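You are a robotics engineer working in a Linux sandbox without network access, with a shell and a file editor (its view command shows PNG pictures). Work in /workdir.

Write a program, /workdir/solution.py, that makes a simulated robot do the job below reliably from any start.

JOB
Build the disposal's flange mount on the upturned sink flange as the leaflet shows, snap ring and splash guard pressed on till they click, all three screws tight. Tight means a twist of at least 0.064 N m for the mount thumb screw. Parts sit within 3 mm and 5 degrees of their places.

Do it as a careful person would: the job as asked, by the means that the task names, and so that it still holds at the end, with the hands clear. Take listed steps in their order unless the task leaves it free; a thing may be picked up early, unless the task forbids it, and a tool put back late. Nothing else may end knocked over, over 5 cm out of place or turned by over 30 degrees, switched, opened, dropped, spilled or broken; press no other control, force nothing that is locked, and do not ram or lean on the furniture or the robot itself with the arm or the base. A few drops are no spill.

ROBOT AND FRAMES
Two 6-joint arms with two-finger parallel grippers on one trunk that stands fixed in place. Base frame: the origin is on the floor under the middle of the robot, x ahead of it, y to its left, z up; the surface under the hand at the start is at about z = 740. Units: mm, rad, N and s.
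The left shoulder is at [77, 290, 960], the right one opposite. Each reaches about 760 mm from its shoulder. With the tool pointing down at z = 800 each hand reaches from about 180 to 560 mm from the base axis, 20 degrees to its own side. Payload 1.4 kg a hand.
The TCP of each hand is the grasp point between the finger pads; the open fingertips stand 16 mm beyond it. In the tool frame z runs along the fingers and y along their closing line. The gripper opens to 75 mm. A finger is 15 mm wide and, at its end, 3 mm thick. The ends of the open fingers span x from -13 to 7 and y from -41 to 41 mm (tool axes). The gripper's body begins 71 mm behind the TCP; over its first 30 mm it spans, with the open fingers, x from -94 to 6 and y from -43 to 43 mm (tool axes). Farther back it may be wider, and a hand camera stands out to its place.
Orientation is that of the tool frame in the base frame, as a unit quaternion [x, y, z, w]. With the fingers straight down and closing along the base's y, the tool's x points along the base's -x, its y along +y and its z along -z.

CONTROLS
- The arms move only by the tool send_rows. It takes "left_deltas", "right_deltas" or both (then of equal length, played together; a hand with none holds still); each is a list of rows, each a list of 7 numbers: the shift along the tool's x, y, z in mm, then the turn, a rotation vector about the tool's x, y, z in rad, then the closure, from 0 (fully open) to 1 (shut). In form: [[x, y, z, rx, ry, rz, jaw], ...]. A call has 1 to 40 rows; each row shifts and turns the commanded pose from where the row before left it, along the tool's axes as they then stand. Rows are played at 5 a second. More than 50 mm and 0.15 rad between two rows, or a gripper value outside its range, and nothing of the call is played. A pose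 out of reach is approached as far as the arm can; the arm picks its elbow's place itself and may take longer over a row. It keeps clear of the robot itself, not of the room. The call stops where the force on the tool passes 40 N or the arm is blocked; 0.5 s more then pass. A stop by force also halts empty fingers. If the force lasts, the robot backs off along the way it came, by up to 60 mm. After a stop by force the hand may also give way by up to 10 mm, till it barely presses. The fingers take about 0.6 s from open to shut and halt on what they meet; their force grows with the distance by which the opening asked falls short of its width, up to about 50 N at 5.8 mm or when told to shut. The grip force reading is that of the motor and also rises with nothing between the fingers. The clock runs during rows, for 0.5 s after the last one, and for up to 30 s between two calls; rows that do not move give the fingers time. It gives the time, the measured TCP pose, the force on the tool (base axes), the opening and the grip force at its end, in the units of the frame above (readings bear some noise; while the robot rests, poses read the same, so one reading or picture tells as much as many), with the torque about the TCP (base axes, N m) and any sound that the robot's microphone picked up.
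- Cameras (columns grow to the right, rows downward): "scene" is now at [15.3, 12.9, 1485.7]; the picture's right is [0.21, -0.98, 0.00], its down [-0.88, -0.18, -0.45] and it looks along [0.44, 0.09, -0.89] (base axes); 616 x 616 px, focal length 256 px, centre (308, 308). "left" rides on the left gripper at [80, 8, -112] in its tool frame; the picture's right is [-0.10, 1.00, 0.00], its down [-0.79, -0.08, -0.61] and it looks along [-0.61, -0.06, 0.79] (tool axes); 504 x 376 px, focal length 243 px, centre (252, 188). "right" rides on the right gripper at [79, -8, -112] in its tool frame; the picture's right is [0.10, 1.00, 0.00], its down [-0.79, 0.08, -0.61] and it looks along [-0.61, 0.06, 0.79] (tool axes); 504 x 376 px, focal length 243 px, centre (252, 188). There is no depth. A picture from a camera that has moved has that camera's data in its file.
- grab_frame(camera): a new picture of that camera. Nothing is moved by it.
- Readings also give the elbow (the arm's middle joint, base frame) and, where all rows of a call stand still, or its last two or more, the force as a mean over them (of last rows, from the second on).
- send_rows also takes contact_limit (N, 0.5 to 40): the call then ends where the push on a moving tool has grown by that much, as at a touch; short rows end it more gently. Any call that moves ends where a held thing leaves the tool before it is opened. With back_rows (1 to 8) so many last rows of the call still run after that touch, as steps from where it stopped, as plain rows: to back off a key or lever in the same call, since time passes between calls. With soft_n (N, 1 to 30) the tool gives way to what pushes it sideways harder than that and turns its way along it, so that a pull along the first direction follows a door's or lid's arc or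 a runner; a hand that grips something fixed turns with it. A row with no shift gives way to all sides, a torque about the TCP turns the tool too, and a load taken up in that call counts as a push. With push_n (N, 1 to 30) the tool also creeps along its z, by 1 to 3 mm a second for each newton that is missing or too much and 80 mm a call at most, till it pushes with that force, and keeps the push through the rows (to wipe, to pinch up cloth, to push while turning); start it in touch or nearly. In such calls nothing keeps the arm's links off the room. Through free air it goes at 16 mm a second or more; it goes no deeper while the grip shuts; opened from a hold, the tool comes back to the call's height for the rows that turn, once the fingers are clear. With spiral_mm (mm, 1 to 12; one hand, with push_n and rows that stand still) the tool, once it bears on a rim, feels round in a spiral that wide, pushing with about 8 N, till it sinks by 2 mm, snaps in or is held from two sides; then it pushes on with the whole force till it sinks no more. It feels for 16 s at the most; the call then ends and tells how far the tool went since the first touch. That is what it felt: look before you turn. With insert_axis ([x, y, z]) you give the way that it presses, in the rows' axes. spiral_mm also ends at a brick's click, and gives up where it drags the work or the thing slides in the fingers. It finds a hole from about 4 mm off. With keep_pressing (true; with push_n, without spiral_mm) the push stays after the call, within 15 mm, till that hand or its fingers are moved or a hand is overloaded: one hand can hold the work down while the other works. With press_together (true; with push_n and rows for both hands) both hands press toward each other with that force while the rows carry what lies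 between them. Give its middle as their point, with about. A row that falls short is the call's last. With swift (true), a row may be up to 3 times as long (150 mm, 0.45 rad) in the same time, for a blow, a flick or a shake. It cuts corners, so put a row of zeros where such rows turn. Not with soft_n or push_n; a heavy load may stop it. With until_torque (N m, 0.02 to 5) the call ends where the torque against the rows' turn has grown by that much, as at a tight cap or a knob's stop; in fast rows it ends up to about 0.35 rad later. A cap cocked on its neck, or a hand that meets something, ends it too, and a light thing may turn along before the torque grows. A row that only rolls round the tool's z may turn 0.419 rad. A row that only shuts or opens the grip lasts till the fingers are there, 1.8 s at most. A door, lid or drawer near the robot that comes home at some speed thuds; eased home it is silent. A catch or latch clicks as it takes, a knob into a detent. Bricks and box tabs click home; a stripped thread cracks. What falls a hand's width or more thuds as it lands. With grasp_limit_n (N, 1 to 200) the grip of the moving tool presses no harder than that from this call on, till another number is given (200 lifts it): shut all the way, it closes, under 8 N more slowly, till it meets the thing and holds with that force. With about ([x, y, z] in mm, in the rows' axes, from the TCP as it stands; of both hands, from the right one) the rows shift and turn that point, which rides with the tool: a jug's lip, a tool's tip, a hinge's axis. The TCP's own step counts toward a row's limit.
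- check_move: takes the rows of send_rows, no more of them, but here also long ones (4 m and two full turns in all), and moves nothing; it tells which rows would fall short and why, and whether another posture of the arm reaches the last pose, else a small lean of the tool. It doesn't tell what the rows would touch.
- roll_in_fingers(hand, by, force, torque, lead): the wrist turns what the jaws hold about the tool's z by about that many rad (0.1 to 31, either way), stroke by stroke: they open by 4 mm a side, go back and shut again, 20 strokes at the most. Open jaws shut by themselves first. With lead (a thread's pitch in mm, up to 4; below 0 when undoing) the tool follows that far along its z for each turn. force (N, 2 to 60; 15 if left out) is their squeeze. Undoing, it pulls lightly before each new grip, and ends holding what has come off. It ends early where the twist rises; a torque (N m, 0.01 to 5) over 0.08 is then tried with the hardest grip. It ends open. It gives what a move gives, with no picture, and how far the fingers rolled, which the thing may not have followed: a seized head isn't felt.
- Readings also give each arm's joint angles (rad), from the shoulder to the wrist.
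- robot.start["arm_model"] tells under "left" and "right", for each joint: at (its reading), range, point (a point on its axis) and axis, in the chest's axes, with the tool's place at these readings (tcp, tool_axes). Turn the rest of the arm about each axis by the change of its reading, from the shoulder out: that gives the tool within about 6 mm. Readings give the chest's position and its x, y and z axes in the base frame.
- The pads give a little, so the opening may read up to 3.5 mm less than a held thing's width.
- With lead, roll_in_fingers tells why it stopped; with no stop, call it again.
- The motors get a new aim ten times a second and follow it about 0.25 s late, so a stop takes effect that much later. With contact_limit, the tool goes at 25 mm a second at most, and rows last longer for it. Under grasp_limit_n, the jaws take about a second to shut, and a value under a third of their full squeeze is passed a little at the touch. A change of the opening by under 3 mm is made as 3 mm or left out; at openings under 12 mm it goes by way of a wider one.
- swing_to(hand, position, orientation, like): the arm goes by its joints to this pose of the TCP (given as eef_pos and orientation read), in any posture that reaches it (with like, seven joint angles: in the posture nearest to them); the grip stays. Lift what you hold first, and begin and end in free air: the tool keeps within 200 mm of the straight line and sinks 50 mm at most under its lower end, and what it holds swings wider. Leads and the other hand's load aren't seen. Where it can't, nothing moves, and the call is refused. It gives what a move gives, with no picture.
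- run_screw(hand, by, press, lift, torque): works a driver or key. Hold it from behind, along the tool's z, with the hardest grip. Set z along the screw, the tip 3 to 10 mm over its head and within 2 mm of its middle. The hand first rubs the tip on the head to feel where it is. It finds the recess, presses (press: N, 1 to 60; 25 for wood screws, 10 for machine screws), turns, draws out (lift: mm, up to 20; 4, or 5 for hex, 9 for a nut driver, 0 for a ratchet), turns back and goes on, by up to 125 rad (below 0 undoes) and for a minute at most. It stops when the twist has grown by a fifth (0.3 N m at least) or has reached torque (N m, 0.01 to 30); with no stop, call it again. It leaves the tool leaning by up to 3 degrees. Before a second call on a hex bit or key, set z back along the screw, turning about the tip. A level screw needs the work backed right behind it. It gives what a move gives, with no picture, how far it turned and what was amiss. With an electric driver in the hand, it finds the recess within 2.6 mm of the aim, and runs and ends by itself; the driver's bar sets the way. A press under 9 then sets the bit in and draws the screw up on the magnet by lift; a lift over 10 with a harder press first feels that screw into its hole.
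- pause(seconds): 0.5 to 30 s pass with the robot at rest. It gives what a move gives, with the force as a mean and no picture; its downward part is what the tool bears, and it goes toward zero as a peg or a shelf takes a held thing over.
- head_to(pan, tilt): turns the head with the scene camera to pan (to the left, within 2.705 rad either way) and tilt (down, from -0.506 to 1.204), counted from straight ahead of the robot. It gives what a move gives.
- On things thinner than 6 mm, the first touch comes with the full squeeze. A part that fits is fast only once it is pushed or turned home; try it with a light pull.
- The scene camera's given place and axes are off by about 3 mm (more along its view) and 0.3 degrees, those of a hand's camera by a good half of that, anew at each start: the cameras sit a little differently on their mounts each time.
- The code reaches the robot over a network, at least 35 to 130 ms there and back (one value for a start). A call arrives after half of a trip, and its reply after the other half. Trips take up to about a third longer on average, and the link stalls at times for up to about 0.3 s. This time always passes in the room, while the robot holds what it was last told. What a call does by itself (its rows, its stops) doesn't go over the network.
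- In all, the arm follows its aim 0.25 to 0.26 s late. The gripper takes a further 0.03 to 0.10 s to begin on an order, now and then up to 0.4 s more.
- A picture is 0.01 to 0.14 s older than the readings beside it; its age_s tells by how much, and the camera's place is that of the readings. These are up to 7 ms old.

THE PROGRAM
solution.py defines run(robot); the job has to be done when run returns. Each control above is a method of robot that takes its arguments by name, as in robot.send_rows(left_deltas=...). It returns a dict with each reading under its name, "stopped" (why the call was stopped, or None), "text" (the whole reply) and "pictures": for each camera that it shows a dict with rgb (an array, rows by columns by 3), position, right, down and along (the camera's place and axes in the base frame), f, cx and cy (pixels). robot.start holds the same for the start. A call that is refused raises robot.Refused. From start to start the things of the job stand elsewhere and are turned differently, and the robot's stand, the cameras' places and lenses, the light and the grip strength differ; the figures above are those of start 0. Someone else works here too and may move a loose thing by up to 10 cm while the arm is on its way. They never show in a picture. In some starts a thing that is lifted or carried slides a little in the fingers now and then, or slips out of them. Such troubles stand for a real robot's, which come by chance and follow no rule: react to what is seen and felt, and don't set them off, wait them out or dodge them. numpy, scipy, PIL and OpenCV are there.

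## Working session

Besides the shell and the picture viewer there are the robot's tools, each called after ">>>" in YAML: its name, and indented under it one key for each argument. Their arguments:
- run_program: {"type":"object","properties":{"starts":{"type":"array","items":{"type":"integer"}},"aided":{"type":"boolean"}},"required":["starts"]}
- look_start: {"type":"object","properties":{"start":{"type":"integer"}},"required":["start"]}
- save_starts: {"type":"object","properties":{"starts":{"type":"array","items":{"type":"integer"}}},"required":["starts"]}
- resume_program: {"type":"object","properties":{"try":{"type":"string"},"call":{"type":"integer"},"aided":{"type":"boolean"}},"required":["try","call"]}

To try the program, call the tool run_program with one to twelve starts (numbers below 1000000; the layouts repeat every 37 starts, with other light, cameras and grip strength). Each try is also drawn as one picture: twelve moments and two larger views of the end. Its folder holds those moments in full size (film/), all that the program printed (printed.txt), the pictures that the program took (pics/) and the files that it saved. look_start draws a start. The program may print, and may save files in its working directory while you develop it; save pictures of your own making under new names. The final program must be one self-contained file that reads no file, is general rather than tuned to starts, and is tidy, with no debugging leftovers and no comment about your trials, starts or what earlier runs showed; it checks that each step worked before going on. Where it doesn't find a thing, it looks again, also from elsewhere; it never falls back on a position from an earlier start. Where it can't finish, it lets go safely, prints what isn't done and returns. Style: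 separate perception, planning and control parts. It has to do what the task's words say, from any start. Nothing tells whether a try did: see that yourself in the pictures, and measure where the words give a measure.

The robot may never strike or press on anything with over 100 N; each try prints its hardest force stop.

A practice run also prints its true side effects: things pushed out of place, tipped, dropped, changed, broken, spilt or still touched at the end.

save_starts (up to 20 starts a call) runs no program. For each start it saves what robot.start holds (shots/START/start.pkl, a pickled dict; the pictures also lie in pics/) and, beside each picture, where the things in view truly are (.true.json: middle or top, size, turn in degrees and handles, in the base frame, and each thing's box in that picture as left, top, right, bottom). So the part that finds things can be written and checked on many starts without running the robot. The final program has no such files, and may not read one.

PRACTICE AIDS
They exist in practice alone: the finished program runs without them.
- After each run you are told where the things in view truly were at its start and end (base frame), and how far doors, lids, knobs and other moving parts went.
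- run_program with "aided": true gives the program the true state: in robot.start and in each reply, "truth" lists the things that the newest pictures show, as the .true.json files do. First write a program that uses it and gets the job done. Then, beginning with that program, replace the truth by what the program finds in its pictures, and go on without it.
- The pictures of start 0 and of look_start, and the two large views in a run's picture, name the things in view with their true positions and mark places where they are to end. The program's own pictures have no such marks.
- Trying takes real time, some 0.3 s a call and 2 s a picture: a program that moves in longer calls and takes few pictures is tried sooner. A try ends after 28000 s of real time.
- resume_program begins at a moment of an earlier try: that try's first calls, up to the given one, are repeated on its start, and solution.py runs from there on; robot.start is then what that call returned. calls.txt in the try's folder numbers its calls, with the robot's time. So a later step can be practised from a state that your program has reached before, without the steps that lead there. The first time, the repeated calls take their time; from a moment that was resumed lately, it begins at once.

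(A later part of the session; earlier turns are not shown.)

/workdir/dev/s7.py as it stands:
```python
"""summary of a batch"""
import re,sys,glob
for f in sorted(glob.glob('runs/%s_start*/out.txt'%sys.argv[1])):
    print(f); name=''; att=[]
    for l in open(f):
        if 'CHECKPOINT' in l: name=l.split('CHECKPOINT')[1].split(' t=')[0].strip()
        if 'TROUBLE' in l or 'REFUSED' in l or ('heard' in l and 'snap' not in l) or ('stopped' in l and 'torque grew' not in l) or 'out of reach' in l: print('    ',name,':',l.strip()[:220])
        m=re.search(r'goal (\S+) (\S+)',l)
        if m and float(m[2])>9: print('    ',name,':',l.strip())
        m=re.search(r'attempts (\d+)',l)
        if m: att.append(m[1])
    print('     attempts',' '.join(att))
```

```bash
cd /workdir; python3 dev/s7.py 050 | grep -v "dropped for a test"; grep -h "DROP\|fallen\|TROUBLE\|  mounted sp" runs/050_start35/out.txt | awk '$1>1000' | cut -c1-200 | head -70
```

```text
runs/050_start16/out.txt
     put on the backup ring : 234    [t=419 send_rows {}] ['stopped in row 7 (right hand): the held thing left the tool; the commanded pose is now the measured one']
     put on the backup ring : 235 TROUBLE the right hand was stopped swing
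     put on the backup ring : 297    [t=551 send_rows {}] ['stopped in row 3 (right hand): the held thing left the tool; the commanded pose is now the measured one']
     put on the backup ring : 298 TROUBLE the right hand was stopped settle
     put on the mounting ring : 336    [t=612 send_rows {}] ['stopped in row 13 (right hand): the held thing left the tool; the commanded pose is now the measured one']
     put on the mounting ring : 337 TROUBLE the right hand was stopped swing
     attempts 1 1 1 1 1 1
runs/050_start21/out.txt
     press on the splash guard : 1127 TROUBLE the splash guard is no longer where it was pick
     attempts 1 1 1 4 1 2 1
runs/050_start28/out.txt
     press on the snap ring : 478    [t=801 send_rows {}] ['stopped in row 2 (left hand): the force on the tool passed its limit at 40 N (the readings are from after the stop); the commanded pose is now the measured one']
     press on the snap ring : 482 TROUBLE the snap ring did not click <lambda>
     press on the splash guard : 1187 TROUBLE the sink flange is no longer where it was put_on
     attempts 1 1 1 1 1 2 1
runs/050_start30/out.txt
     put on the backup ring : 308 TROUBLE the backup ring was not found fetch
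     put on the backup ring : 411 TROUBLE the backup ring was not found fetch
     put on the backup ring : 551 TROUBLE the backup ring was not found fetch
     put on the backup ring : 653 TROUBLE the backup ring was not found fetch
     put on the backup ring : 783 TROUBLE the backup ring was not found fetch
     put on the backup ring : 888 TROUBLE the backup ring was not found fetch
     attempts 1 1 1 1 1 1 1 1
runs/050_start33/out.txt
     put on the backup ring : 192    [t=314 send_rows {}] ['stopped in row 4 (left hand): the held thing left the tool; the commanded pose is now the measured one']
     put on the backup ring : 193 TROUBLE the left hand was stopped move
     attempts 1 1 1 1 1 1
runs/050_start35/out.txt
     press on the splash guard : 1233 TROUBLE the splash guard was not found fetch
     press on the splash guard : 1336 TROUBLE the splash guard was not found fetch
     press on the splash guard : 1438 TROUBLE the splash guard was not found fetch
     press on the splash guard : 1541 TROUBLE the splash guard was not found fetch
     press on the splash guard : 1647 TROUBLE the splash guard was not found fetch
     press on the splash guard : 1776 TROUBLE the splash guard was not found fetch
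     press on the splash guard : 1879 TROUBLE the splash guard was not found fetch
     attempts 1 1 1 1 1 2
runs/050_start7/out.txt
     press on the splash guard : 970    [t=1698 send_rows {}] ['stopped in row 6 (right hand): the held thing left the tool; the commanded pose is now the measured one']
     press on the splash guard : 971 TROUBLE the right hand was stopped move
     attempts 1 1 1 1 1
runs/050_start8/out.txt
     attempts 1 1 1 1 1 1 2 1
1088 DROP splash guard 15 30
1089 TROUBLE dropped for a test put_on
1099       mounted splash guard sup 0.31 share 0.93 [0.4 -0.5 66.9 | yaw -135.0 tilt 0.6,0.1] TRUE (-7 5 72 y139 t34)
1102       mounted splash guard sup 0.26 share 0.89 [-1.4 0.6 69.5 | yaw -135.0 tilt -1.4,-1.3] TRUE (-7 5 72 y139 t34)
1105       mounted splash guard sup 0.27 share 0.88 [0.4 -0.7 66.5 | yaw -135.0 tilt 0.4,0.6] TRUE (-7 5 72 y139 t34)
1108       fallen splash guard sup 0.50 merit 0.50 [380.0 90.3 815.2 | yaw 0.2 tilt -1.6,4.7] TRUE (373 85 812 y67 t34)
1108       fallen splash guard sup 0.50 merit 0.50 [380.2 91.0 816.0 | yaw -0.0 tilt -1.6,3.7] TRUE (373 85 812 y67 t34)
1111       fallen splash guard sup 0.70 merit 0.70 [380.3 86.7 813.2 | yaw -2.7 tilt -12.3,-29.4] TRUE (373 85 812 y67 t34)
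1111       fallen splash guard sup 0.45 merit 0.45 [398.8 86.3 800.3 | yaw 1.9 tilt -9.1,-23.2] TRUE (373 85 812 y67 t34)
1120       fallen splash guard sup 0.43 merit 0.43 [380.5 88.6 812.4 | yaw -4.3 tilt -12.4,-28.9] TRUE (373 85 812 y67 t34)
1120       fallen splash guard sup 0.43 merit 0.43 [378.5 81.4 806.6 | yaw -0.0 tilt -5.9,-6.5] TRUE (373 85 812 y67 t34)
1146       fallen splash guard sup 0.45 merit 0.45 [381.4 93.0 817.2 | yaw -0.0 tilt -0.1,9.8] TRUE (373 85 812 y67 t34)
1146       fallen splash guard sup 0.44 merit 0.44 [381.0 92.3 816.6 | yaw 0.0 tilt 0.3,10.6] TRUE (373 85 812 y67 t34)
1149       fallen splash guard sup 0.70 merit 0.70 [379.5 87.0 813.5 | yaw -2.7 tilt -12.0,-29.4] TRUE (373 85 812 y67 t34)
1149       fallen splash guard sup 0.70 merit 0.70 [379.4 87.1 813.6 | yaw 4.4 tilt -12.0,-29.5] TRUE (373 85 812 y67 t34)
1158       fallen splash guard sup 0.44 merit 0.44 [380.3 88.7 812.4 | yaw -4.5 tilt -11.9,-29.1] TRUE (373 85 812 y67 t34)
1158       fallen splash guard sup 0.44 merit 0.44 [380.4 82.6 799.1 | yaw -0.4 tilt -7.9,-4.0] TRUE (373 85 812 y67 t34)
1183       fallen splash guard sup 0.47 merit 0.47 [378.8 89.6 808.8 | yaw -0.0 tilt -0.2,-0.6] TRUE (373 85 812 y67 t34)
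1183       fallen splash guard sup 0.45 merit 0.45 [379.6 88.7 813.5 | yaw -0.4 tilt 0.3,6.1] TRUE (373 85 812 y67 t34)
1186       fallen splash guard sup 0.70 merit 0.70 [379.6 86.8 813.4 | yaw 4.5 tilt -12.1,-29.4] TRUE (373 85 812 y67 t34)
1186       fallen splash guard sup 0.51 merit 0.51 [377.5 86.1 815.0 | yaw -2.6 tilt -11.3,-28.3] TRUE (373 85 812 y67 t34)
1195       fallen splash guard sup 0.43 merit 0.43 [380.0 82.2 800.8 | yaw 0.2 tilt -7.4,-4.6] TRUE (373 85 812 y67 t34)
1195       fallen splash guard sup 0.42 merit 0.42 [380.3 82.1 800.2 | yaw -0.4 tilt -8.0,-4.0] TRUE (373 85 812 y67 t34)
1221       fallen splash guard sup 0.47 merit 0.47 [379.3 89.6 814.2 | yaw -0.4 tilt 0.6,4.7] TRUE (373 85 812 y67 t34)
1221       fallen splash guard sup 0.45 merit 0.45 [378.7 89.7 808.7 | yaw -0.0 tilt -0.6,-0.8] TRUE (373 85 812 y67 t34)
1224       fallen splash guard sup 0.71 merit 0.71 [379.2 87.0 813.5 | yaw 4.4 tilt -11.8,-29.4] TRUE (373 85 812 y67 t34)
1224       fallen splash guard sup 0.53 merit 0.53 [379.1 87.4 813.6 | yaw -2.3 tilt -12.1,-27.4] TRUE (373 85 812 y67 t34)
1233       fallen splash guard sup 0.45 merit 0.45 [380.0 81.3 804.8 | yaw -0.0 tilt -9.2,-4.8] TRUE (373 85 812 y67 t34)
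1233       fallen splash guard sup 0.44 merit 0.44 [380.0 81.3 804.8 | yaw 0.3 tilt -9.4,-4.9] TRUE (373 85 812 y67 t34)
1233 TROUBLE the splash guard was not found fetch
1239       mounted splash guard sup 0.29 share 0.90 [0.4 -0.8 66.2 | yaw -135.0 tilt 0.8,-0.3] TRUE (-7 5 72 y139 t34)
1242       mounted splash guard sup 0.24 share 0.90 [0.4 0.5 67.8 | yaw -135.0 tilt 1.3,-0.4] TRUE (-7 5 72 y139 t34)
1245       mounted splash guard sup 0.27 share 0.90 [-0.3 0.8 69.4 | yaw -135.0 tilt 0.5,-1.3] TRUE (-7 5 72 y139 t34)
1248       fallen splash guard sup 0.40 merit 0.40 [367.6 91.6 810.9 | yaw -0.2 tilt 1.6,5.4] TRUE (373 85 812 y67 t34)
1248       fallen splash guard sup 0.38 merit 0.38 [374.7 98.4 821.8 | yaw 0.2 tilt -1.8,-15.4] TRUE (373 85 812 y67 t34)
1251       fallen splash guard sup 0.37 merit 0.37 [369.3 88.2 821.9 | yaw 0.8 tilt -3.9,-26.0] TRUE (373 85 812 y67 t34)
1251       fallen splash guard sup 0.34 merit 0.34 [357.5 88.9 816.0 | yaw -0.2 tilt -8.3,4.5] TRUE (373 85 812 y67 t34)
1277       fallen splash guard sup 0.43 merit 0.43 [366.3 95.2 813.7 | yaw 0.0 tilt 1.3,2.7] TRUE (373 85 812 y67 t34)
1277       fallen splash guard sup 0.36 merit 0.36 [374.8 98.8 821.8 | yaw 0.1 tilt -0.9,-16.5] TRUE (373 85 812 y67 t34)
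1280       fallen splash guard sup 0.38 merit 0.38 [370.4 87.5 820.9 | yaw 0.9 tilt -4.2,-25.6] TRUE (373 85 812 y67 t34)
1280       fallen splash guard sup 0.38 merit 0.38 [358.1 88.5 814.9 | yaw -0.3 tilt -9.1,4.1] TRUE (373 85 812 y67 t34)
1305       fallen splash guard sup 0.33 merit 0.33 [384.0 84.9 807.5 | yaw -0.8 tilt -10.6,-16.1] TRUE (373 85 812 y67 t34)
1305       fallen splash guard sup 0.40 merit 0.21 [381.1 52.8 772.2 | yaw 0.0 tilt -1.6,-4.2] TRUE (373 85 812 y67 t34)
1308       fallen splash guard sup 0.39 merit 0.39 [358.0 86.9 810.0 | yaw 0.1 tilt -2.6,3.6] TRUE (373 85 812 y67 t34)
1308       fallen splash guard sup 0.38 merit 0.38 [388.4 80.9 807.1 | yaw 2.0 tilt -9.1,-28.5] TRUE (373 85 812 y67 t34)
1333       fallen splash guard sup 0.41 merit 0.41 [366.5 94.7 813.4 | yaw 0.0 tilt 0.5,2.8] TRUE (373 85 812 y67 t34)
1333       fallen splash guard sup 0.40 merit 0.40 [373.4 83.5 801.6 | yaw 0.2 tilt -5.5,8.9] TRUE (373 85 812 y67 t34)
1336       fallen splash guard sup 0.37 merit 0.37 [389.2 80.6 806.6 | yaw 1.9 tilt -8.9,-28.4] TRUE (373 85 812 y67 t34)
1336       fallen splash guard sup 0.36 merit 0.36 [370.5 87.5 820.8 | yaw 0.9 tilt -4.0,-25.2] TRUE (373 85 812 y67 t34)
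1336 TROUBLE the splash guard was not found fetch
1342       mounted splash guard sup 0.27 share 0.89 [-0.5 0.2 70.6 | yaw -135.0 tilt 0.5,-1.0] TRUE (-7 5 72 y139 t34)
1345       mounted splash guard sup 0.30 share 0.89 [-0.4 0.1 68.7 | yaw -135.0 tilt 0.5,0.3] TRUE (-7 5 72 y139 t34)
1348       mounted splash guard sup 0.24 share 0.95 [-0.4 -0.2 66.3 | yaw -135.0 tilt 1.2,1.2] TRUE (-7 5 72 y139 t34)
1351       fallen splash guard sup 0.47 merit 0.47 [380.4 88.6 811.8 | yaw -4.1 tilt -12.4,-28.1] TRUE (373 85 812 y67 t34)
1351       fallen splash guard sup 0.42 merit 0.42 [379.7 80.0 806.0 | yaw -0.4 tilt -9.2,-1.9] TRUE (373 85 812 y67 t34)
1354       fallen splash guard sup 0.46 merit 0.46 [380.7 81.0 818.3 | yaw 0.2 tilt 12.2,9.7] TRUE (373 85 812 y67 t34)
1354       fallen splash guard sup 0.45 merit 0.45 [381.1 80.9 818.7 | yaw 1.0 tilt 10.8,10.9] TRUE (373 85 812 y67 t34)
1379       fallen splash guard sup 0.48 merit 0.48 [380.3 88.1 811.6 | yaw 4.3 tilt -11.7,-28.2] TRUE (373 85 812 y67 t34)
1379       fallen splash guard sup 0.47 merit 0.47 [380.5 88.1 811.4 | yaw -2.5 tilt -12.0,-27.9] TRUE (373 85 812 y67 t34)
1382       fallen splash guard sup 0.49 merit 0.49 [376.0 78.4 799.6 | yaw -0.7 tilt 8.7,7.7] TRUE (373 85 812 y67 t34)
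1382       fallen splash guard sup 0.46 merit 0.46 [380.1 81.0 818.2 | yaw 0.6 tilt 13.7,9.4] TRUE (373 85 812 y67 t34)
1407       fallen splash guard sup 0.42 merit 0.42 [377.6 76.0 830.2 | yaw 1.6 tilt -27.7,-22.1] TRUE (373 85 812 y67 t34)
1407       fallen splash guard sup 0.41 merit 0.41 [376.0 78.8 825.1 | yaw -0.1 tilt -7.8,-9.6] TRUE (373 85 812 y67 t34)
1410       fallen splash guard sup 0.47 merit 0.47 [377.0 78.3 800.0 | yaw -0.7 tilt 8.5,8.0] TRUE (373 85 812 y67 t34)
1410       fallen splash guard sup 0.47 merit 0.47 [376.9 77.9 799.4 | yaw 0.7 tilt 7.4,8.8] TRUE (373 85 812 y67 t34)
1435       fallen splash guard sup 0.46 merit 0.46 [380.2 88.6 811.6 | yaw 4.2 tilt -11.5,-28.4] TRUE (373 85 812 y67 t34)
1435       fallen splash guard sup 0.41 merit 0.41 [377.3 75.7 830.3 | yaw 1.7 tilt -28.0,-21.9] TRUE (373 85 812 y67 t34)
1438       fallen splash guard sup 0.46 merit 0.46 [380.2 81.3 818.0 | yaw 0.6 tilt 13.1,9.2] TRUE (373 85 812 y67 t34)
1438       fallen splash guard sup 0.43 merit 0.43 [375.1 83.0 812.1 | yaw -0.6 tilt 19.5,3.0] TRUE (373 85 812 y67 t34)
1438 TROUBLE the splash guard was not found fetch
```

```bash
cd /workdir && grep -h "DROP\|fallen\|TROUBLE\|CHECKPOINT" runs/050_start30/out.txt | cut -c1-200 | head -120
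```

```text
   0 CHECKPOINT look round with the left hand t=0
  32 CHECKPOINT look round with the right hand t=53
  65 CHECKPOINT find the front of the board t=111
  65 CHECKPOINT put on the fiber gasket t=111
 101 DROP fiber gasket 8 15
 102 TROUBLE dropped for a test put_on
 120       fallen fiber gasket sup 0.78 merit 0.78 [376.8 97.8 806.4 | yaw 0.6 tilt -19.7,22.1] TRUE (370 99 808 y-14 t30)
 120       fallen fiber gasket sup 0.78 merit 0.78 [376.8 97.6 806.1 | yaw -6.9 tilt -19.5,22.0] TRUE (370 99 808 y-14 t30)
 123       fallen fiber gasket sup 0.75 merit 0.75 [375.4 96.8 805.9 | yaw 7.4 tilt -18.7,21.1] TRUE (370 99 808 y-14 t30)
 123       fallen fiber gasket sup 0.75 merit 0.75 [375.4 96.8 805.9 | yaw 7.4 tilt -18.7,21.1] TRUE (370 99 808 y-14 t30)
 172 CHECKPOINT put on the backup ring t=282
 202 DROP backup ring 15 15
 203 TROUBLE dropped for a test put_on
 221       fallen backup ring sup 0.50 merit 0.50 [374.6 70.0 795.5 | yaw -1.2 tilt 5.7,-25.7] TRUE (382 78 807 y16 t29)
 221       fallen backup ring sup 0.33 merit 0.33 [386.8 103.0 816.4 | yaw -0.0 tilt 9.6,0.0] TRUE (382 78 807 y16 t29)
 224       fallen backup ring sup 0.61 merit 0.50 [412.8 86.3 782.6 | yaw -2.0 tilt 5.6,-27.7] TRUE (382 78 807 y16 t29)
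 224       fallen backup ring sup 0.57 merit 0.49 [408.0 85.5 786.3 | yaw -2.2 tilt 6.1,-27.9] TRUE (382 78 807 y16 t29)
 249       fallen backup ring sup 0.43 merit 0.43 [383.8 82.2 800.8 | yaw 1.3 tilt 11.4,-20.0] TRUE (382 78 807 y16 t29)
 249       fallen backup ring sup 0.40 merit 0.40 [387.0 91.6 807.8 | yaw 0.8 tilt 12.8,-18.5] TRUE (382 78 807 y16 t29)
 252       fallen backup ring sup 0.62 merit 0.49 [413.9 87.1 780.9 | yaw -1.2 tilt 5.5,-27.1] TRUE (382 78 807 y16 t29)
 252       fallen backup ring sup 0.53 merit 0.49 [427.6 82.2 785.0 | yaw 1.3 tilt 17.5,-22.8] TRUE (382 78 807 y16 t29)
 277       fallen backup ring sup 0.53 merit 0.53 [375.1 69.4 795.4 | yaw -1.3 tilt 6.1,-25.9] TRUE (382 78 807 y16 t29)
 277       fallen backup ring sup 0.46 merit 0.46 [383.9 83.2 801.4 | yaw 1.4 tilt 10.9,-20.5] TRUE (382 78 807 y16 t29)
 280       fallen backup ring sup 0.51 merit 0.51 [378.7 83.6 805.7 | yaw -1.1 tilt 5.2,-24.3] TRUE (382 78 807 y16 t29)
 280       fallen backup ring sup 0.60 merit 0.49 [410.6 86.3 783.6 | yaw -2.1 tilt 5.7,-27.2] TRUE (382 78 807 y16 t29)
 305       fallen backup ring sup 0.47 merit 0.47 [383.9 84.3 802.7 | yaw 1.5 tilt 10.5,-20.6] TRUE (382 78 807 y16 t29)
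 305       fallen backup ring sup 0.36 merit 0.36 [379.3 83.2 807.4 | yaw -1.1 tilt 5.4,-23.0] TRUE (382 78 807 y16 t29)
 308       fallen backup ring sup 0.61 merit 0.49 [411.7 86.6 782.3 | yaw -2.0 tilt 5.7,-27.5] TRUE (382 78 807 y16 t29)
 308       fallen backup ring sup 0.53 merit 0.49 [433.8 84.8 781.6 | yaw 0.9 tilt 17.7,-21.4] TRUE (382 78 807 y16 t29)
 308 TROUBLE the backup ring was not found fetch
 411 TROUBLE the backup ring was not found fetch
 426       fallen backup ring sup 0.84 merit 0.84 [383.4 82.9 806.9 | yaw -3.2 tilt 8.9,-26.1] TRUE (382 78 807 y16 t29)
 426       fallen backup ring sup 0.83 merit 0.83 [383.4 82.9 806.9 | yaw -1.9 tilt 9.0,-26.1] TRUE (382 78 807 y16 t29)
 429       fallen backup ring sup 0.55 merit 0.55 [383.5 83.8 806.8 | yaw 1.4 tilt 11.5,-21.0] TRUE (382 78 807 y16 t29)
 429       fallen backup ring sup 0.54 merit 0.54 [378.7 78.3 802.6 | yaw -1.7 tilt 7.9,-24.5] TRUE (382 78 807 y16 t29)
 432       fallen backup ring sup 0.54 merit 0.54 [381.7 84.6 807.9 | yaw -1.5 tilt 7.1,-22.8] TRUE (382 78 807 y16 t29)
 432       fallen backup ring sup 0.51 merit 0.51 [382.3 83.2 802.2 | yaw 1.9 tilt 7.7,-20.5] TRUE (382 78 807 y16 t29)
 435       fallen backup ring sup 0.45 merit 0.45 [391.4 74.7 795.5 | yaw -1.7 tilt 7.9,-24.2] TRUE (382 78 807 y16 t29)
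 435       fallen backup ring sup 0.56 merit 0.39 [430.8 64.6 758.6 | yaw -1.3 tilt 6.2,-24.8] TRUE (382 78 807 y16 t29)
 438       fallen backup ring sup 0.59 merit 0.59 [387.1 82.2 801.2 | yaw -2.9 tilt 8.0,-26.3] TRUE (382 78 807 y16 t29)
 438       fallen backup ring sup 0.58 merit 0.58 [390.2 86.3 797.5 | yaw -1.3 tilt 6.3,-24.2] TRUE (382 78 807 y16 t29)
 463       fallen backup ring sup 0.85 merit 0.85 [383.4 82.6 806.5 | yaw -3.2 tilt 8.9,-26.0] TRUE (382 78 807 y16 t29)
 463       fallen backup ring sup 0.85 merit 0.85 [383.4 82.6 806.5 | yaw -1.9 tilt 8.9,-26.0] TRUE (382 78 807 y16 t29)
 466       fallen backup ring sup 0.59 merit 0.59 [379.8 79.2 803.8 | yaw -1.7 tilt 8.2,-25.1] TRUE (382 78 807 y16 t29)
 466       fallen backup ring sup 0.50 merit 0.50 [383.0 82.8 805.9 | yaw 1.1 tilt 12.1,-19.8] TRUE (382 78 807 y16 t29)
 469       fallen backup ring sup 0.53 merit 0.53 [381.7 84.4 807.3 | yaw -1.4 tilt 6.9,-22.3] TRUE (382 78 807 y16 t29)
 469       fallen backup ring sup 0.53 merit 0.53 [381.5 83.9 802.9 | yaw 1.9 tilt 8.4,-21.3] TRUE (382 78 807 y16 t29)
 472       fallen backup ring sup 0.29 merit 0.29 [385.3 78.2 801.4 | yaw -0.2 tilt 1.1,-20.5] TRUE (382 78 807 y16 t29)
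 472       fallen backup ring sup 0.28 merit 0.28 [393.3 81.7 805.6 | yaw 0.2 tilt 14.7,-16.2] TRUE (382 78 807 y16 t29)
 475       fallen backup ring sup 0.58 merit 0.58 [390.4 86.4 797.2 | yaw -1.3 tilt 6.3,-24.4] TRUE (382 78 807 y16 t29)
 475       fallen backup ring sup 0.55 merit 0.55 [382.5 82.7 802.8 | yaw -1.0 tilt 4.8,-24.5] TRUE (382 78 807 y16 t29)
 501       fallen backup ring sup 0.84 merit 0.84 [383.8 83.0 806.7 | yaw -0.9 tilt 9.0,-26.0] TRUE (382 78 807 y16 t29)
 501       fallen backup ring sup 0.84 merit 0.84 [383.8 83.0 806.7 | yaw -1.9 tilt 9.0,-26.0] TRUE (382 78 807 y16 t29)
 504       fallen backup ring sup 0.51 merit 0.51 [382.8 82.9 805.9 | yaw 1.1 tilt 12.4,-19.7] TRUE (382 78 807 y16 t29)
 504       fallen backup ring sup 0.40 merit 0.40 [381.0 82.2 799.4 | yaw 1.1 tilt 12.5,-19.6] TRUE (382 78 807 y16 t29)
 507       fallen backup ring sup 0.54 merit 0.54 [382.0 84.1 807.1 | yaw -1.4 tilt 6.9,-22.3] TRUE (382 78 807 y16 t29)
 507       fallen backup ring sup 0.52 merit 0.52 [386.5 79.5 797.9 | yaw 1.8 tilt 11.2,-23.2] TRUE (382 78 807 y16 t29)
 510       fallen backup ring sup 0.28 merit 0.28 [385.5 77.1 801.0 | yaw -0.3 tilt 1.4,-18.7] TRUE (382 78 807 y16 t29)
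 510       fallen backup ring sup 0.28 merit 0.28 [379.3 88.6 809.1 | yaw -0.5 tilt 5.1,-11.0] TRUE (382 78 807 y16 t29)
 513       fallen backup ring sup 0.57 merit 0.57 [390.5 86.3 797.6 | yaw -1.3 tilt 6.3,-24.2] TRUE (382 78 807 y16 t29)
 513       fallen backup ring sup 0.56 merit 0.56 [383.1 83.1 802.5 | yaw -0.9 tilt 4.5,-24.5] TRUE (382 78 807 y16 t29)
 538       fallen backup ring sup 0.83 merit 0.83 [383.5 83.1 806.6 | yaw -1.9 tilt 8.8,-26.0] TRUE (382 78 807 y16 t29)
 538       fallen backup ring sup 0.83 merit 0.83 [383.5 83.1 806.6 | yaw -1.9 tilt 8.8,-26.0] TRUE (382 78 807 y16 t29)
 541       fallen backup ring sup 0.49 merit 0.49 [381.4 83.7 803.5 | yaw 1.2 tilt 13.0,-21.1] TRUE (382 78 807 y16 t29)
 541       fallen backup ring sup 0.47 merit 0.47 [368.1 70.4 793.1 | yaw -0.7 tilt 3.4,-25.9] TRUE (382 78 807 y16 t29)
 544       fallen backup ring sup 0.52 merit 0.52 [386.3 79.8 797.9 | yaw 1.8 tilt 11.1,-23.2] TRUE (382 78 807 y16 t29)
 544       fallen backup ring sup 0.45 merit 0.45 [383.7 82.7 797.6 | yaw -1.0 tilt 4.9,-20.5] TRUE (382 78 807 y16 t29)
 548       fallen backup ring sup 0.28 merit 0.28 [386.0 77.9 800.8 | yaw -0.2 tilt 0.8,-20.3] TRUE (382 78 807 y16 t29)
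 548       fallen backup ring sup 0.30 merit 0.27 [434.1 58.6 767.6 | yaw 0.3 tilt 16.1,-18.1] TRUE (382 78 807 y16 t29)
 551       fallen backup ring sup 0.57 merit 0.57 [390.7 86.3 797.7 | yaw -1.3 tilt 6.2,-24.3] TRUE (382 78 807 y16 t29)
 551       fallen backup ring sup 0.56 merit 0.56 [390.8 87.0 802.6 | yaw 2.1 tilt 9.7,-23.7] TRUE (382 78 807 y16 t29)
 551 TROUBLE the backup ring was not found fetch
 566       fallen backup ring sup 0.57 merit 0.57 [381.0 83.1 802.4 | yaw 1.9 tilt 8.3,-21.2] TRUE (382 78 807 y16 t29)
 566       fallen backup ring sup 0.54 merit 0.51 [386.9 80.9 792.9 | yaw -1.0 tilt 4.5,-28.6] TRUE (382 78 807 y16 t29)
 569       fallen backup ring sup 0.42 merit 0.36 [403.5 69.8 783.8 | yaw 1.7 tilt 10.7,-22.3] TRUE (382 78 807 y16 t29)
 569       fallen backup ring sup 0.35 merit 0.35 [383.3 81.6 805.7 | yaw -0.3 tilt 1.7,-20.4] TRUE (382 78 807 y16 t29)
 594       fallen backup ring sup 0.58 merit 0.58 [381.5 84.6 807.6 | yaw -1.5 tilt 6.9,-22.7] TRUE (382 78 807 y16 t29)
 594       fallen backup ring sup 0.55 merit 0.55 [386.3 80.0 796.2 | yaw 1.8 tilt 10.9,-22.9] TRUE (382 78 807 y16 t29)
 597       fallen backup ring sup 0.44 merit 0.39 [403.1 70.6 785.3 | yaw 1.8 tilt 10.9,-22.7] TRUE (382 78 807 y16 t29)
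 597       fallen backup ring sup 0.52 merit 0.33 [429.3 62.8 756.7 | yaw 1.8 tilt 9.7,-21.6] TRUE (382 78 807 y16 t29)
 622       fallen backup ring sup 0.56 merit 0.56 [381.6 83.9 802.1 | yaw 1.8 tilt 8.4,-20.9] TRUE (382 78 807 y16 t29)
 622       fallen backup ring sup 0.54 merit 0.54 [385.9 80.2 796.3 | yaw 1.8 tilt 11.1,-22.9] TRUE (382 78 807 y16 t29)
 625       fallen backup ring sup 0.35 merit 0.35 [386.1 78.0 800.2 | yaw 0.0 tilt -0.2,-21.6] TRUE (382 78 807 y16 t29)
 625       fallen backup ring sup 0.32 merit 0.32 [386.1 77.3 795.1 | yaw -0.5 tilt 2.4,-21.2] TRUE (382 78 807 y16 t29)
 650       fallen backup ring sup 0.56 merit 0.56 [382.3 83.6 801.4 | yaw 0.8 tilt 8.0,-20.7] TRUE (382 78 807 y16 t29)
 650       fallen backup ring sup 0.55 merit 0.55 [387.6 78.7 795.4 | yaw -1.8 tilt 8.4,-25.8] TRUE (382 78 807 y16 t29)
 653       fallen backup ring sup 0.42 merit 0.37 [402.9 70.1 784.8 | yaw 1.8 tilt 10.8,-22.7] TRUE (382 78 807 y16 t29)
 653       fallen backup ring sup 0.33 merit 0.33 [385.4 77.4 800.0 | yaw -0.1 tilt 0.6,-20.3] TRUE (382 78 807 y16 t29)
 653 TROUBLE the backup ring was not found fetch
 668       fallen backup ring sup 0.57 merit 0.57 [390.9 86.4 795.1 | yaw -1.1 tilt 5.3,-25.8] TRUE (382 78 807 y16 t29)
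 668       fallen backup ring sup 0.56 merit 0.56 [384.5 80.5 808.7 | yaw 1.9 tilt 11.3,-23.7] TRUE (382 78 807 y16 t29)
 671       fallen backup ring sup 0.47 merit 0.47 [379.3 83.8 808.7 | yaw -1.3 tilt 6.3,-23.7] TRUE (382 78 807 y16 t29)
 671       fallen backup ring sup 0.46 merit 0.46 [383.2 83.1 802.1 | yaw 1.4 tilt 10.8,-20.5] TRUE (382 78 807 y16 t29)
 697       fallen backup ring sup 0.68 merit 0.68 [388.2 85.8 802.6 | yaw -1.8 tilt 8.3,-24.9] TRUE (382 78 807 y16 t29)
 697       fallen backup ring sup 0.61 merit 0.61 [386.4 83.7 806.3 | yaw 2.0 tilt 10.1,-23.7] TRUE (382 78 807 y16 t29)
 703       fallen backup ring sup 0.30 merit 0.30 [420.0 -25.8 817.3 | yaw -0.0 tilt 0.4,-10.6] TRUE (382 78 807 y16 t29)
 734       fallen backup ring sup 0.63 merit 0.63 [380.8 81.7 807.5 | yaw -1.3 tilt 6.1,-26.1] TRUE (382 78 807 y16 t29)
 734       fallen backup ring sup 0.58 merit 0.57 [395.4 91.2 789.2 | yaw -0.6 tilt 3.0,-24.3] TRUE (382 78 807 y16 t29)
 740       fallen backup ring sup 0.52 merit 0.42 [423.7 86.4 778.3 | yaw -1.0 tilt 4.7,-25.9] TRUE (382 78 807 y16 t29)
 740       fallen backup ring sup 0.47 merit 0.41 [476.1 96.1 756.5 | yaw -1.9 tilt 9.3,-19.8] TRUE (382 78 807 y16 t29)
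 771       fallen backup ring sup 0.64 merit 0.64 [386.9 83.7 805.4 | yaw 2.1 tilt 9.8,-24.0] TRUE (382 78 807 y16 t29)
 771       fallen backup ring sup 0.59 merit 0.59 [383.0 84.0 803.9 | yaw -1.6 tilt 4.6,-27.6] TRUE (382 78 807 y16 t29)
 774       fallen backup ring sup 0.33 merit 0.33 [382.7 81.3 805.5 | yaw 0.5 tilt 13.0,-16.3] TRUE (382 78 807 y16 t29)
 774       fallen backup ring sup 0.30 merit 0.30 [383.5 80.4 811.1 | yaw -0.2 tilt 14.2,-12.9] TRUE (382 78 807 y16 t29)
 777       fallen backup ring sup 0.37 merit 0.37 [390.6 87.3 796.9 | yaw -0.6 tilt 2.7,-24.3] TRUE (382 78 807 y16 t29)
 777       fallen backup ring sup 0.41 merit 0.37 [410.7 92.1 786.1 | yaw -0.4 tilt 2.1,-22.4] TRUE (382 78 807 y16 t29)
 783 TROUBLE the backup ring was not found fetch
 799       fallen backup ring sup 0.60 merit 0.49 [411.2 86.3 783.3 | yaw -2.0 tilt 5.6,-27.2] TRUE (382 78 807 y16 t29)
 799       fallen backup ring sup 0.46 merit 0.46 [382.4 83.3 802.1 | yaw -0.9 tilt 4.1,-24.7] TRUE (382 78 807 y16 t29)
 829       fallen backup ring sup 0.53 merit 0.50 [402.3 83.3 790.6 | yaw -1.4 tilt 6.7,-26.3] TRUE (382 78 807 y16 t29)
 829       fallen backup ring sup 0.60 merit 0.50 [411.9 85.6 783.1 | yaw -2.1 tilt 5.7,-26.8] TRUE (382 78 807 y16 t29)
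 857       fallen backup ring sup 0.61 merit 0.50 [412.7 86.7 782.5 | yaw -2.0 tilt 5.6,-27.2] TRUE (382 78 807 y16 t29)
 857       fallen backup ring sup 0.47 merit 0.47 [379.8 84.4 805.2 | yaw -1.0 tilt 4.8,-24.9] TRUE (382 78 807 y16 t29)
 885       fallen backup ring sup 0.59 merit 0.48 [411.1 86.1 783.1 | yaw -2.1 tilt 5.8,-27.6] TRUE (382 78 807 y16 t29)
 885       fallen backup ring sup 0.51 merit 0.42 [454.3 91.8 758.1 | yaw -1.5 tilt 7.3,-21.4] TRUE (382 78 807 y16 t29)
 888 TROUBLE the backup ring was not found fetch
 906       fallen backup ring sup 0.82 merit 0.82 [383.4 82.5 806.6 | yaw -3.2 tilt 9.0,-26.1] TRUE (382 78 807 y16 t29)
 906       fallen backup ring sup 0.82 merit 0.82 [383.4 82.5 806.6 | yaw -1.9 tilt 8.9,-26.0] TRUE (382 78 807 y16 t29)
 909       fallen backup ring sup 0.60 merit 0.60 [380.1 79.5 804.2 | yaw -1.7 tilt 8.0,-25.4] TRUE (382 78 807 y16 t29)
 909       fallen backup ring sup 0.51 merit 0.51 [376.7 77.7 800.1 | yaw -1.7 tilt 7.8,-24.1] TRUE (382 78 807 y16 t29)
```

```bash
cd /workdir && for r in 044 046 047 048 049 050; do python3 dev/s7.py $r | awk '/^runs/{n=$1} /left the tool|slipped/{print n, $0}' | cut -c1-130; done; cat dev/s5.py | head -20; python3 dev/s5.py 046 047 048 050 | cut -c1-200 | tail -70
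```

```text
runs/044_start31/out.txt      put on the mounting ring : 171    [t=240 send_rows {}] ['stopped in row 6 (right hand): the held thi
runs/046_start31/out.txt      put on the mounting ring : 197    [t=267 send_rows {}] ['stopped in row 3 (right hand): the held thi
runs/047_start17/out.txt      put on the mounting ring : 244    [t=314 send_rows {}] ['stopped in row 3 (right hand): the held thi
runs/047_start22/out.txt      put on the backup ring : 178    [t=236 send_rows {}] ['stopped in row 6 (left hand): the held thing 
runs/047_start25/out.txt      put on the snap ring : 259    [t=343 send_rows {}] ['stopped in row 2 (right hand): the held thing l
runs/047_start28/out.txt      put on the mounting ring : 249    [t=330 send_rows {}] ['stopped in row 2 (right hand): the held thi
runs/048_start22/out.txt      put on the fiber gasket : 118    [t=171 send_rows {}] ['stopped in row 6 (left hand): the held thing
runs/048_start22/out.txt      put on the mounting ring : 258    [t=352 send_rows {}] ['stopped in row 2 (right hand): the held thi
runs/048_start28/out.txt      put on the backup ring : 170    [t=240 send_rows {}] ['stopped in row 4 (left hand): the held thing 
runs/048_start30/out.txt      put on the mounting ring : 184    [t=253 send_rows {}] ['stopped in row 6 (right hand): the held thi
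runs/048_start33/out.txt      put on the backup ring : 201    [t=296 send_rows {}] ['stopped in row 5 (left hand): the held thing 
runs/049_start7/out.txt      put on the mounting ring : 277    [t=404 send_rows {}] ['stopped in row 6 (right hand): the held thin
runs/050_start16/out.txt      put on the backup ring : 234    [t=419 send_rows {}] ['stopped in row 7 (right hand): the held thing
runs/050_start16/out.txt      put on the backup ring : 297    [t=551 send_rows {}] ['stopped in row 3 (right hand): the held thing
runs/050_start16/out.txt      put on the mounting ring : 336    [t=612 send_rows {}] ['stopped in row 13 (right hand): the held th
runs/050_start33/out.txt      put on the backup ring : 192    [t=314 send_rows {}] ['stopped in row 4 (left hand): the held thing 
runs/050_start7/out.txt      press on the splash guard : 970    [t=1698 send_rows {}] ['stopped in row 6 (right hand): the held th
"""jumps of the held pose"""
import re,sys,glob,numpy as np
for f in sorted(sum((glob.glob('runs/%s_start*/out.txt'%r) for r in sys.argv[1:]),[])):
    last=None
    for l in open(f):
        if 'gripped' in l and 'held' not in l: last=np.zeros(6); op=float(l.split()[-1])
        m=re.search(r'held ([a-z ]+) open (\S+) sup (\S+) slid \[(.*?)\]',l)
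        if 'slid: free' in l: print(f[5:16],l.strip())
        if m and last is not None:
            v=np.array(m[4].split(),float)
            if abs(v[2]-last[2])>3 or np.hypot(*(v-last)[3:5])>3.5 or float(m[3])<0.45: print(f[5:16],l.strip()[:150],'op0',op)
            last=v
046_start1/ 124       held fiber gasket open 14.8 sup 0.81 slid [-3.43 -0.96  1.43 -0.93  3.7  -0.73] op0 14.8
046_start13 131       held fiber gasket open 1.8 sup 0.65 slid [ 0.65  0.31 -3.74  0.47  0.67  0.18] op0 1.8
046_start14 364       held snap ring open 2.6 sup 0.41 slid [-0.5   0.61 -0.52 -6.72 -4.56 -0.23] TRUE (0 -1 68 y-1 t1) op0 2.6
046_start18 201       held backup ring open 1.4 sup 0.92 slid [-6.41  0.91  8.56 -4.11  1.81 -1.57] TRUE (2 -1 72 y-66 t3) op0 2.2
046_start20 94       held fiber gasket open 14.7 sup 0.80 slid [-3.18  1.18  0.41 -0.06  4.79  0.78] TRUE (-1 1 105 y-2 t2) op0 14.7
046_start31 297       held snap ring open 2.4 sup 0.76 slid [ 2.98 -1.53  0.2   0.07  4.59 -2.98] op0 2.6
047_start16 163       held backup ring open 1.5 sup 0.94 slid [ 6.2  -2.16  7.65  3.97  4.21 -4.43] TRUE (5 -5 96 y-49 t5) op0 3.0
047_start16 852       held splash guard open 4.5 sup 0.73 slid [-1.83 -0.79 -0.33  0.44  4.36 -6.86] TRUE (-1 1 106 y-44 t4) op0 4.8
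047_start22 457       held thumb screw open 18.1 sup 0.59 slid [ 2.13  1.27  0.48 -1.37  2.67  0.  ] TRUE (-47 -31 78 y136 t4) op0 18.5
047_start22 500       held thumb screw open 18.1 sup 0.52 slid [ 2.36 -0.75  0.05  0.88  3.01  0.  ] TRUE (-56 -28 48 y134 t23) op0 18.5
047_start22 517       held thumb screw open 18.1 sup 0.45 slid [-2.04 -0.39 -0.29  0.18 -2.6   0.  ] TRUE (-63 -20 56 y133 t33) op0 18.5
047_start22 523       held thumb screw open 18.1 sup 0.50 slid [ 2.06 -0.    0.07  0.11  2.69  0.  ] TRUE (-62 -22 54 y133 t27) op0 18.5
047_start27 966       held splash guard open 3.6 sup 0.65 slid [ -6.22   0.29   0.26  -1.38  -1.94 -11.25] TRUE (-2 -2 104 y-177 t3) op0 4.4
047_start28 293       held mounting ring open 6.1 sup 0.64 slid [-2.07  1.88  4.37 -3.71 -0.68 -3.25] TRUE (0 -2 96 y-1 t4) op0 6.5
047_start28 362       held snap ring open 2.9 sup 0.55 slid [-3.23  1.45 -0.65 -5.23 -7.15  1.79] TRUE (-0 -0 64 y1 t1) op0 2.9
047_start28 369       held snap ring open 2.9 sup 0.67 slid [-2.69  0.95  0.23  1.13  0.64  2.42] TRUE (1 -0 96 y-59 t10) op0 2.9
047_start28 386       held snap ring open 2.9 sup 0.44 slid [-2.02  0.21 -0.33 -0.18 -0.55  1.73] TRUE (0 -0 66 y-59 t1) op0 2.9
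047_start29 89       held fiber gasket open 14.8 sup 0.74 slid [-5.2  -0.33  1.54 -0.65  5.66  0.5 ] op0 14.8
047_start29 95       held fiber gasket open 14.8 sup 0.61 slid [-1.82  0.1  -1.86 -0.94  2.63  0.36] TRUE (4 -2 105 y179 t5) op0 14.8
047_start29 208       held mounting ring open 6.1 sup 0.81 slid [-2.03  2.32  6.24 -4.9  -0.8  -3.14] TRUE (1 5 98 y-179 t4) op0 6.1
048_start16 144       held backup ring open 2.8 sup 0.70 slid [-1.23  1.33  3.47  1.83  5.16  1.79] TRUE (2 -1 100 y-53 t4) op0 3.0
048_start22 873       slid: free fit taken 0.59 0.86
048_start22 873       held thumb screw open 18.1 sup 0.86 slid [-0.86 -0.08  7.1  -0.7  -0.48  0.  ] TRUE (-28 49 42 y31 t0) op0 18.5
048_start22 878       held thumb screw open 18.1 sup 0.77 slid [-0.16 -0.38  0.03 -0.05 -0.02 -0.  ] TRUE (57 2 42 y-64 t0) (-28 49 42 y31 t0) (-26 -48 86 y142 t1 op0 18.5
048_start28 166       held backup ring open 1.4 sup 0.16 slid [ 1.15 -1.17  1.21  1.   -0.45 -1.03] TRUE (-0 -2 85 y93 t14) op0 1.8
048_start30 225       held mounting ring open 5.9 sup 0.59 slid [-3.26  2.8   6.14 -5.34 -1.62 -3.52] TRUE (0 -0 95 y-120 t4) op0 6.3
048_start32 128       slid: free fit taken 0.60 0.80
048_start32 136       held fiber gasket open 14.7 sup 0.82 slid [ 0.12 -0.47 -0.1  -1.12 -0.29 -0.24] TRUE (-2 -0 79 y0 t3) op0 14.7
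048_start33 183       held backup ring open 1.3 sup 0.91 slid [-5.66 -2.26 10.48  5.37 -0.04  4.8 ] TRUE (0 0 67 y-14 t4) op0 1.6
048_start34 318       held snap ring open 2.7 sup 0.39 slid [ 0.9  -0.38 -0.78 -1.62 -1.36 -0.97] TRUE (0 1 68 y0 t0) op0 2.7
048_start35 244       held snap ring open 2.9 sup 0.41 slid [ 0.98 -0.55 -0.42 -0.88 -0.7  -0.96] TRUE (-1 0 68 y0 t1) op0 2.9
050_start16 270       held backup ring open 2.0 sup 0.44 slid [-3.36 -0.87 -0.13 -1.32 -1.63 -2.74] TRUE (6 25 110 y-78 t31) op0 2.2
050_start16 294       held backup ring open 1.5 sup 0.96 slid [-7.48  1.11 11.34 -5.54  2.51 -6.93] TRUE (0 0 68 y-34 t5) op0 2.2
050_start21 531       slid: free fit taken 0.56 0.81
050_start21 531       held thumb screw open 18.4 sup 0.81 slid [-19.36   0.01  -4.2   -0.44 -24.65  -0.03] TRUE (52 -29 86 y-43 t2) op0 18.5
050_start21 541       held thumb screw open 18.5 sup 0.65 slid [-0.52  0.2  -0.81  0.15 -0.64  0.  ] TRUE (38 -20 62 y-44 t27) op0 18.5
050_start21 585       slid: free fit taken 0.53 0.80
050_start21 585       held thumb screw open 18.4 sup 0.80 slid [20.28  0.03  3.84 -0.23 26.15 -0.05] TRUE (49 -24 60 y-43 t27) op0 18.5
050_start21 595       held thumb screw open 18.4 sup 0.78 slid [ 0.79 -0.23  0.37  0.27  1.09 -0.  ] TRUE (53 -29 58 y-44 t1) op0 18.5
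050_start33 382       held mounting ring open 6.1 sup 0.68 slid [-1.87 -3.09  3.62  2.89 -0.7   2.25] TRUE (-40 28 96 y110 t32) op0 6.2
050_start35 98       slid: free fit taken 0.54 0.75
050_start35 98       held fiber gasket open 14.8 sup 0.75 slid [-4.64 -0.12  1.42  0.04  4.1   0.89] op0 14.8
050_start35 104       held fiber gasket open 14.8 sup 0.73 slid [ 0.48  0.79 -0.3   1.29 -0.36  0.29] TRUE (-3 5 107 y-1 t5) op0 14.8
```

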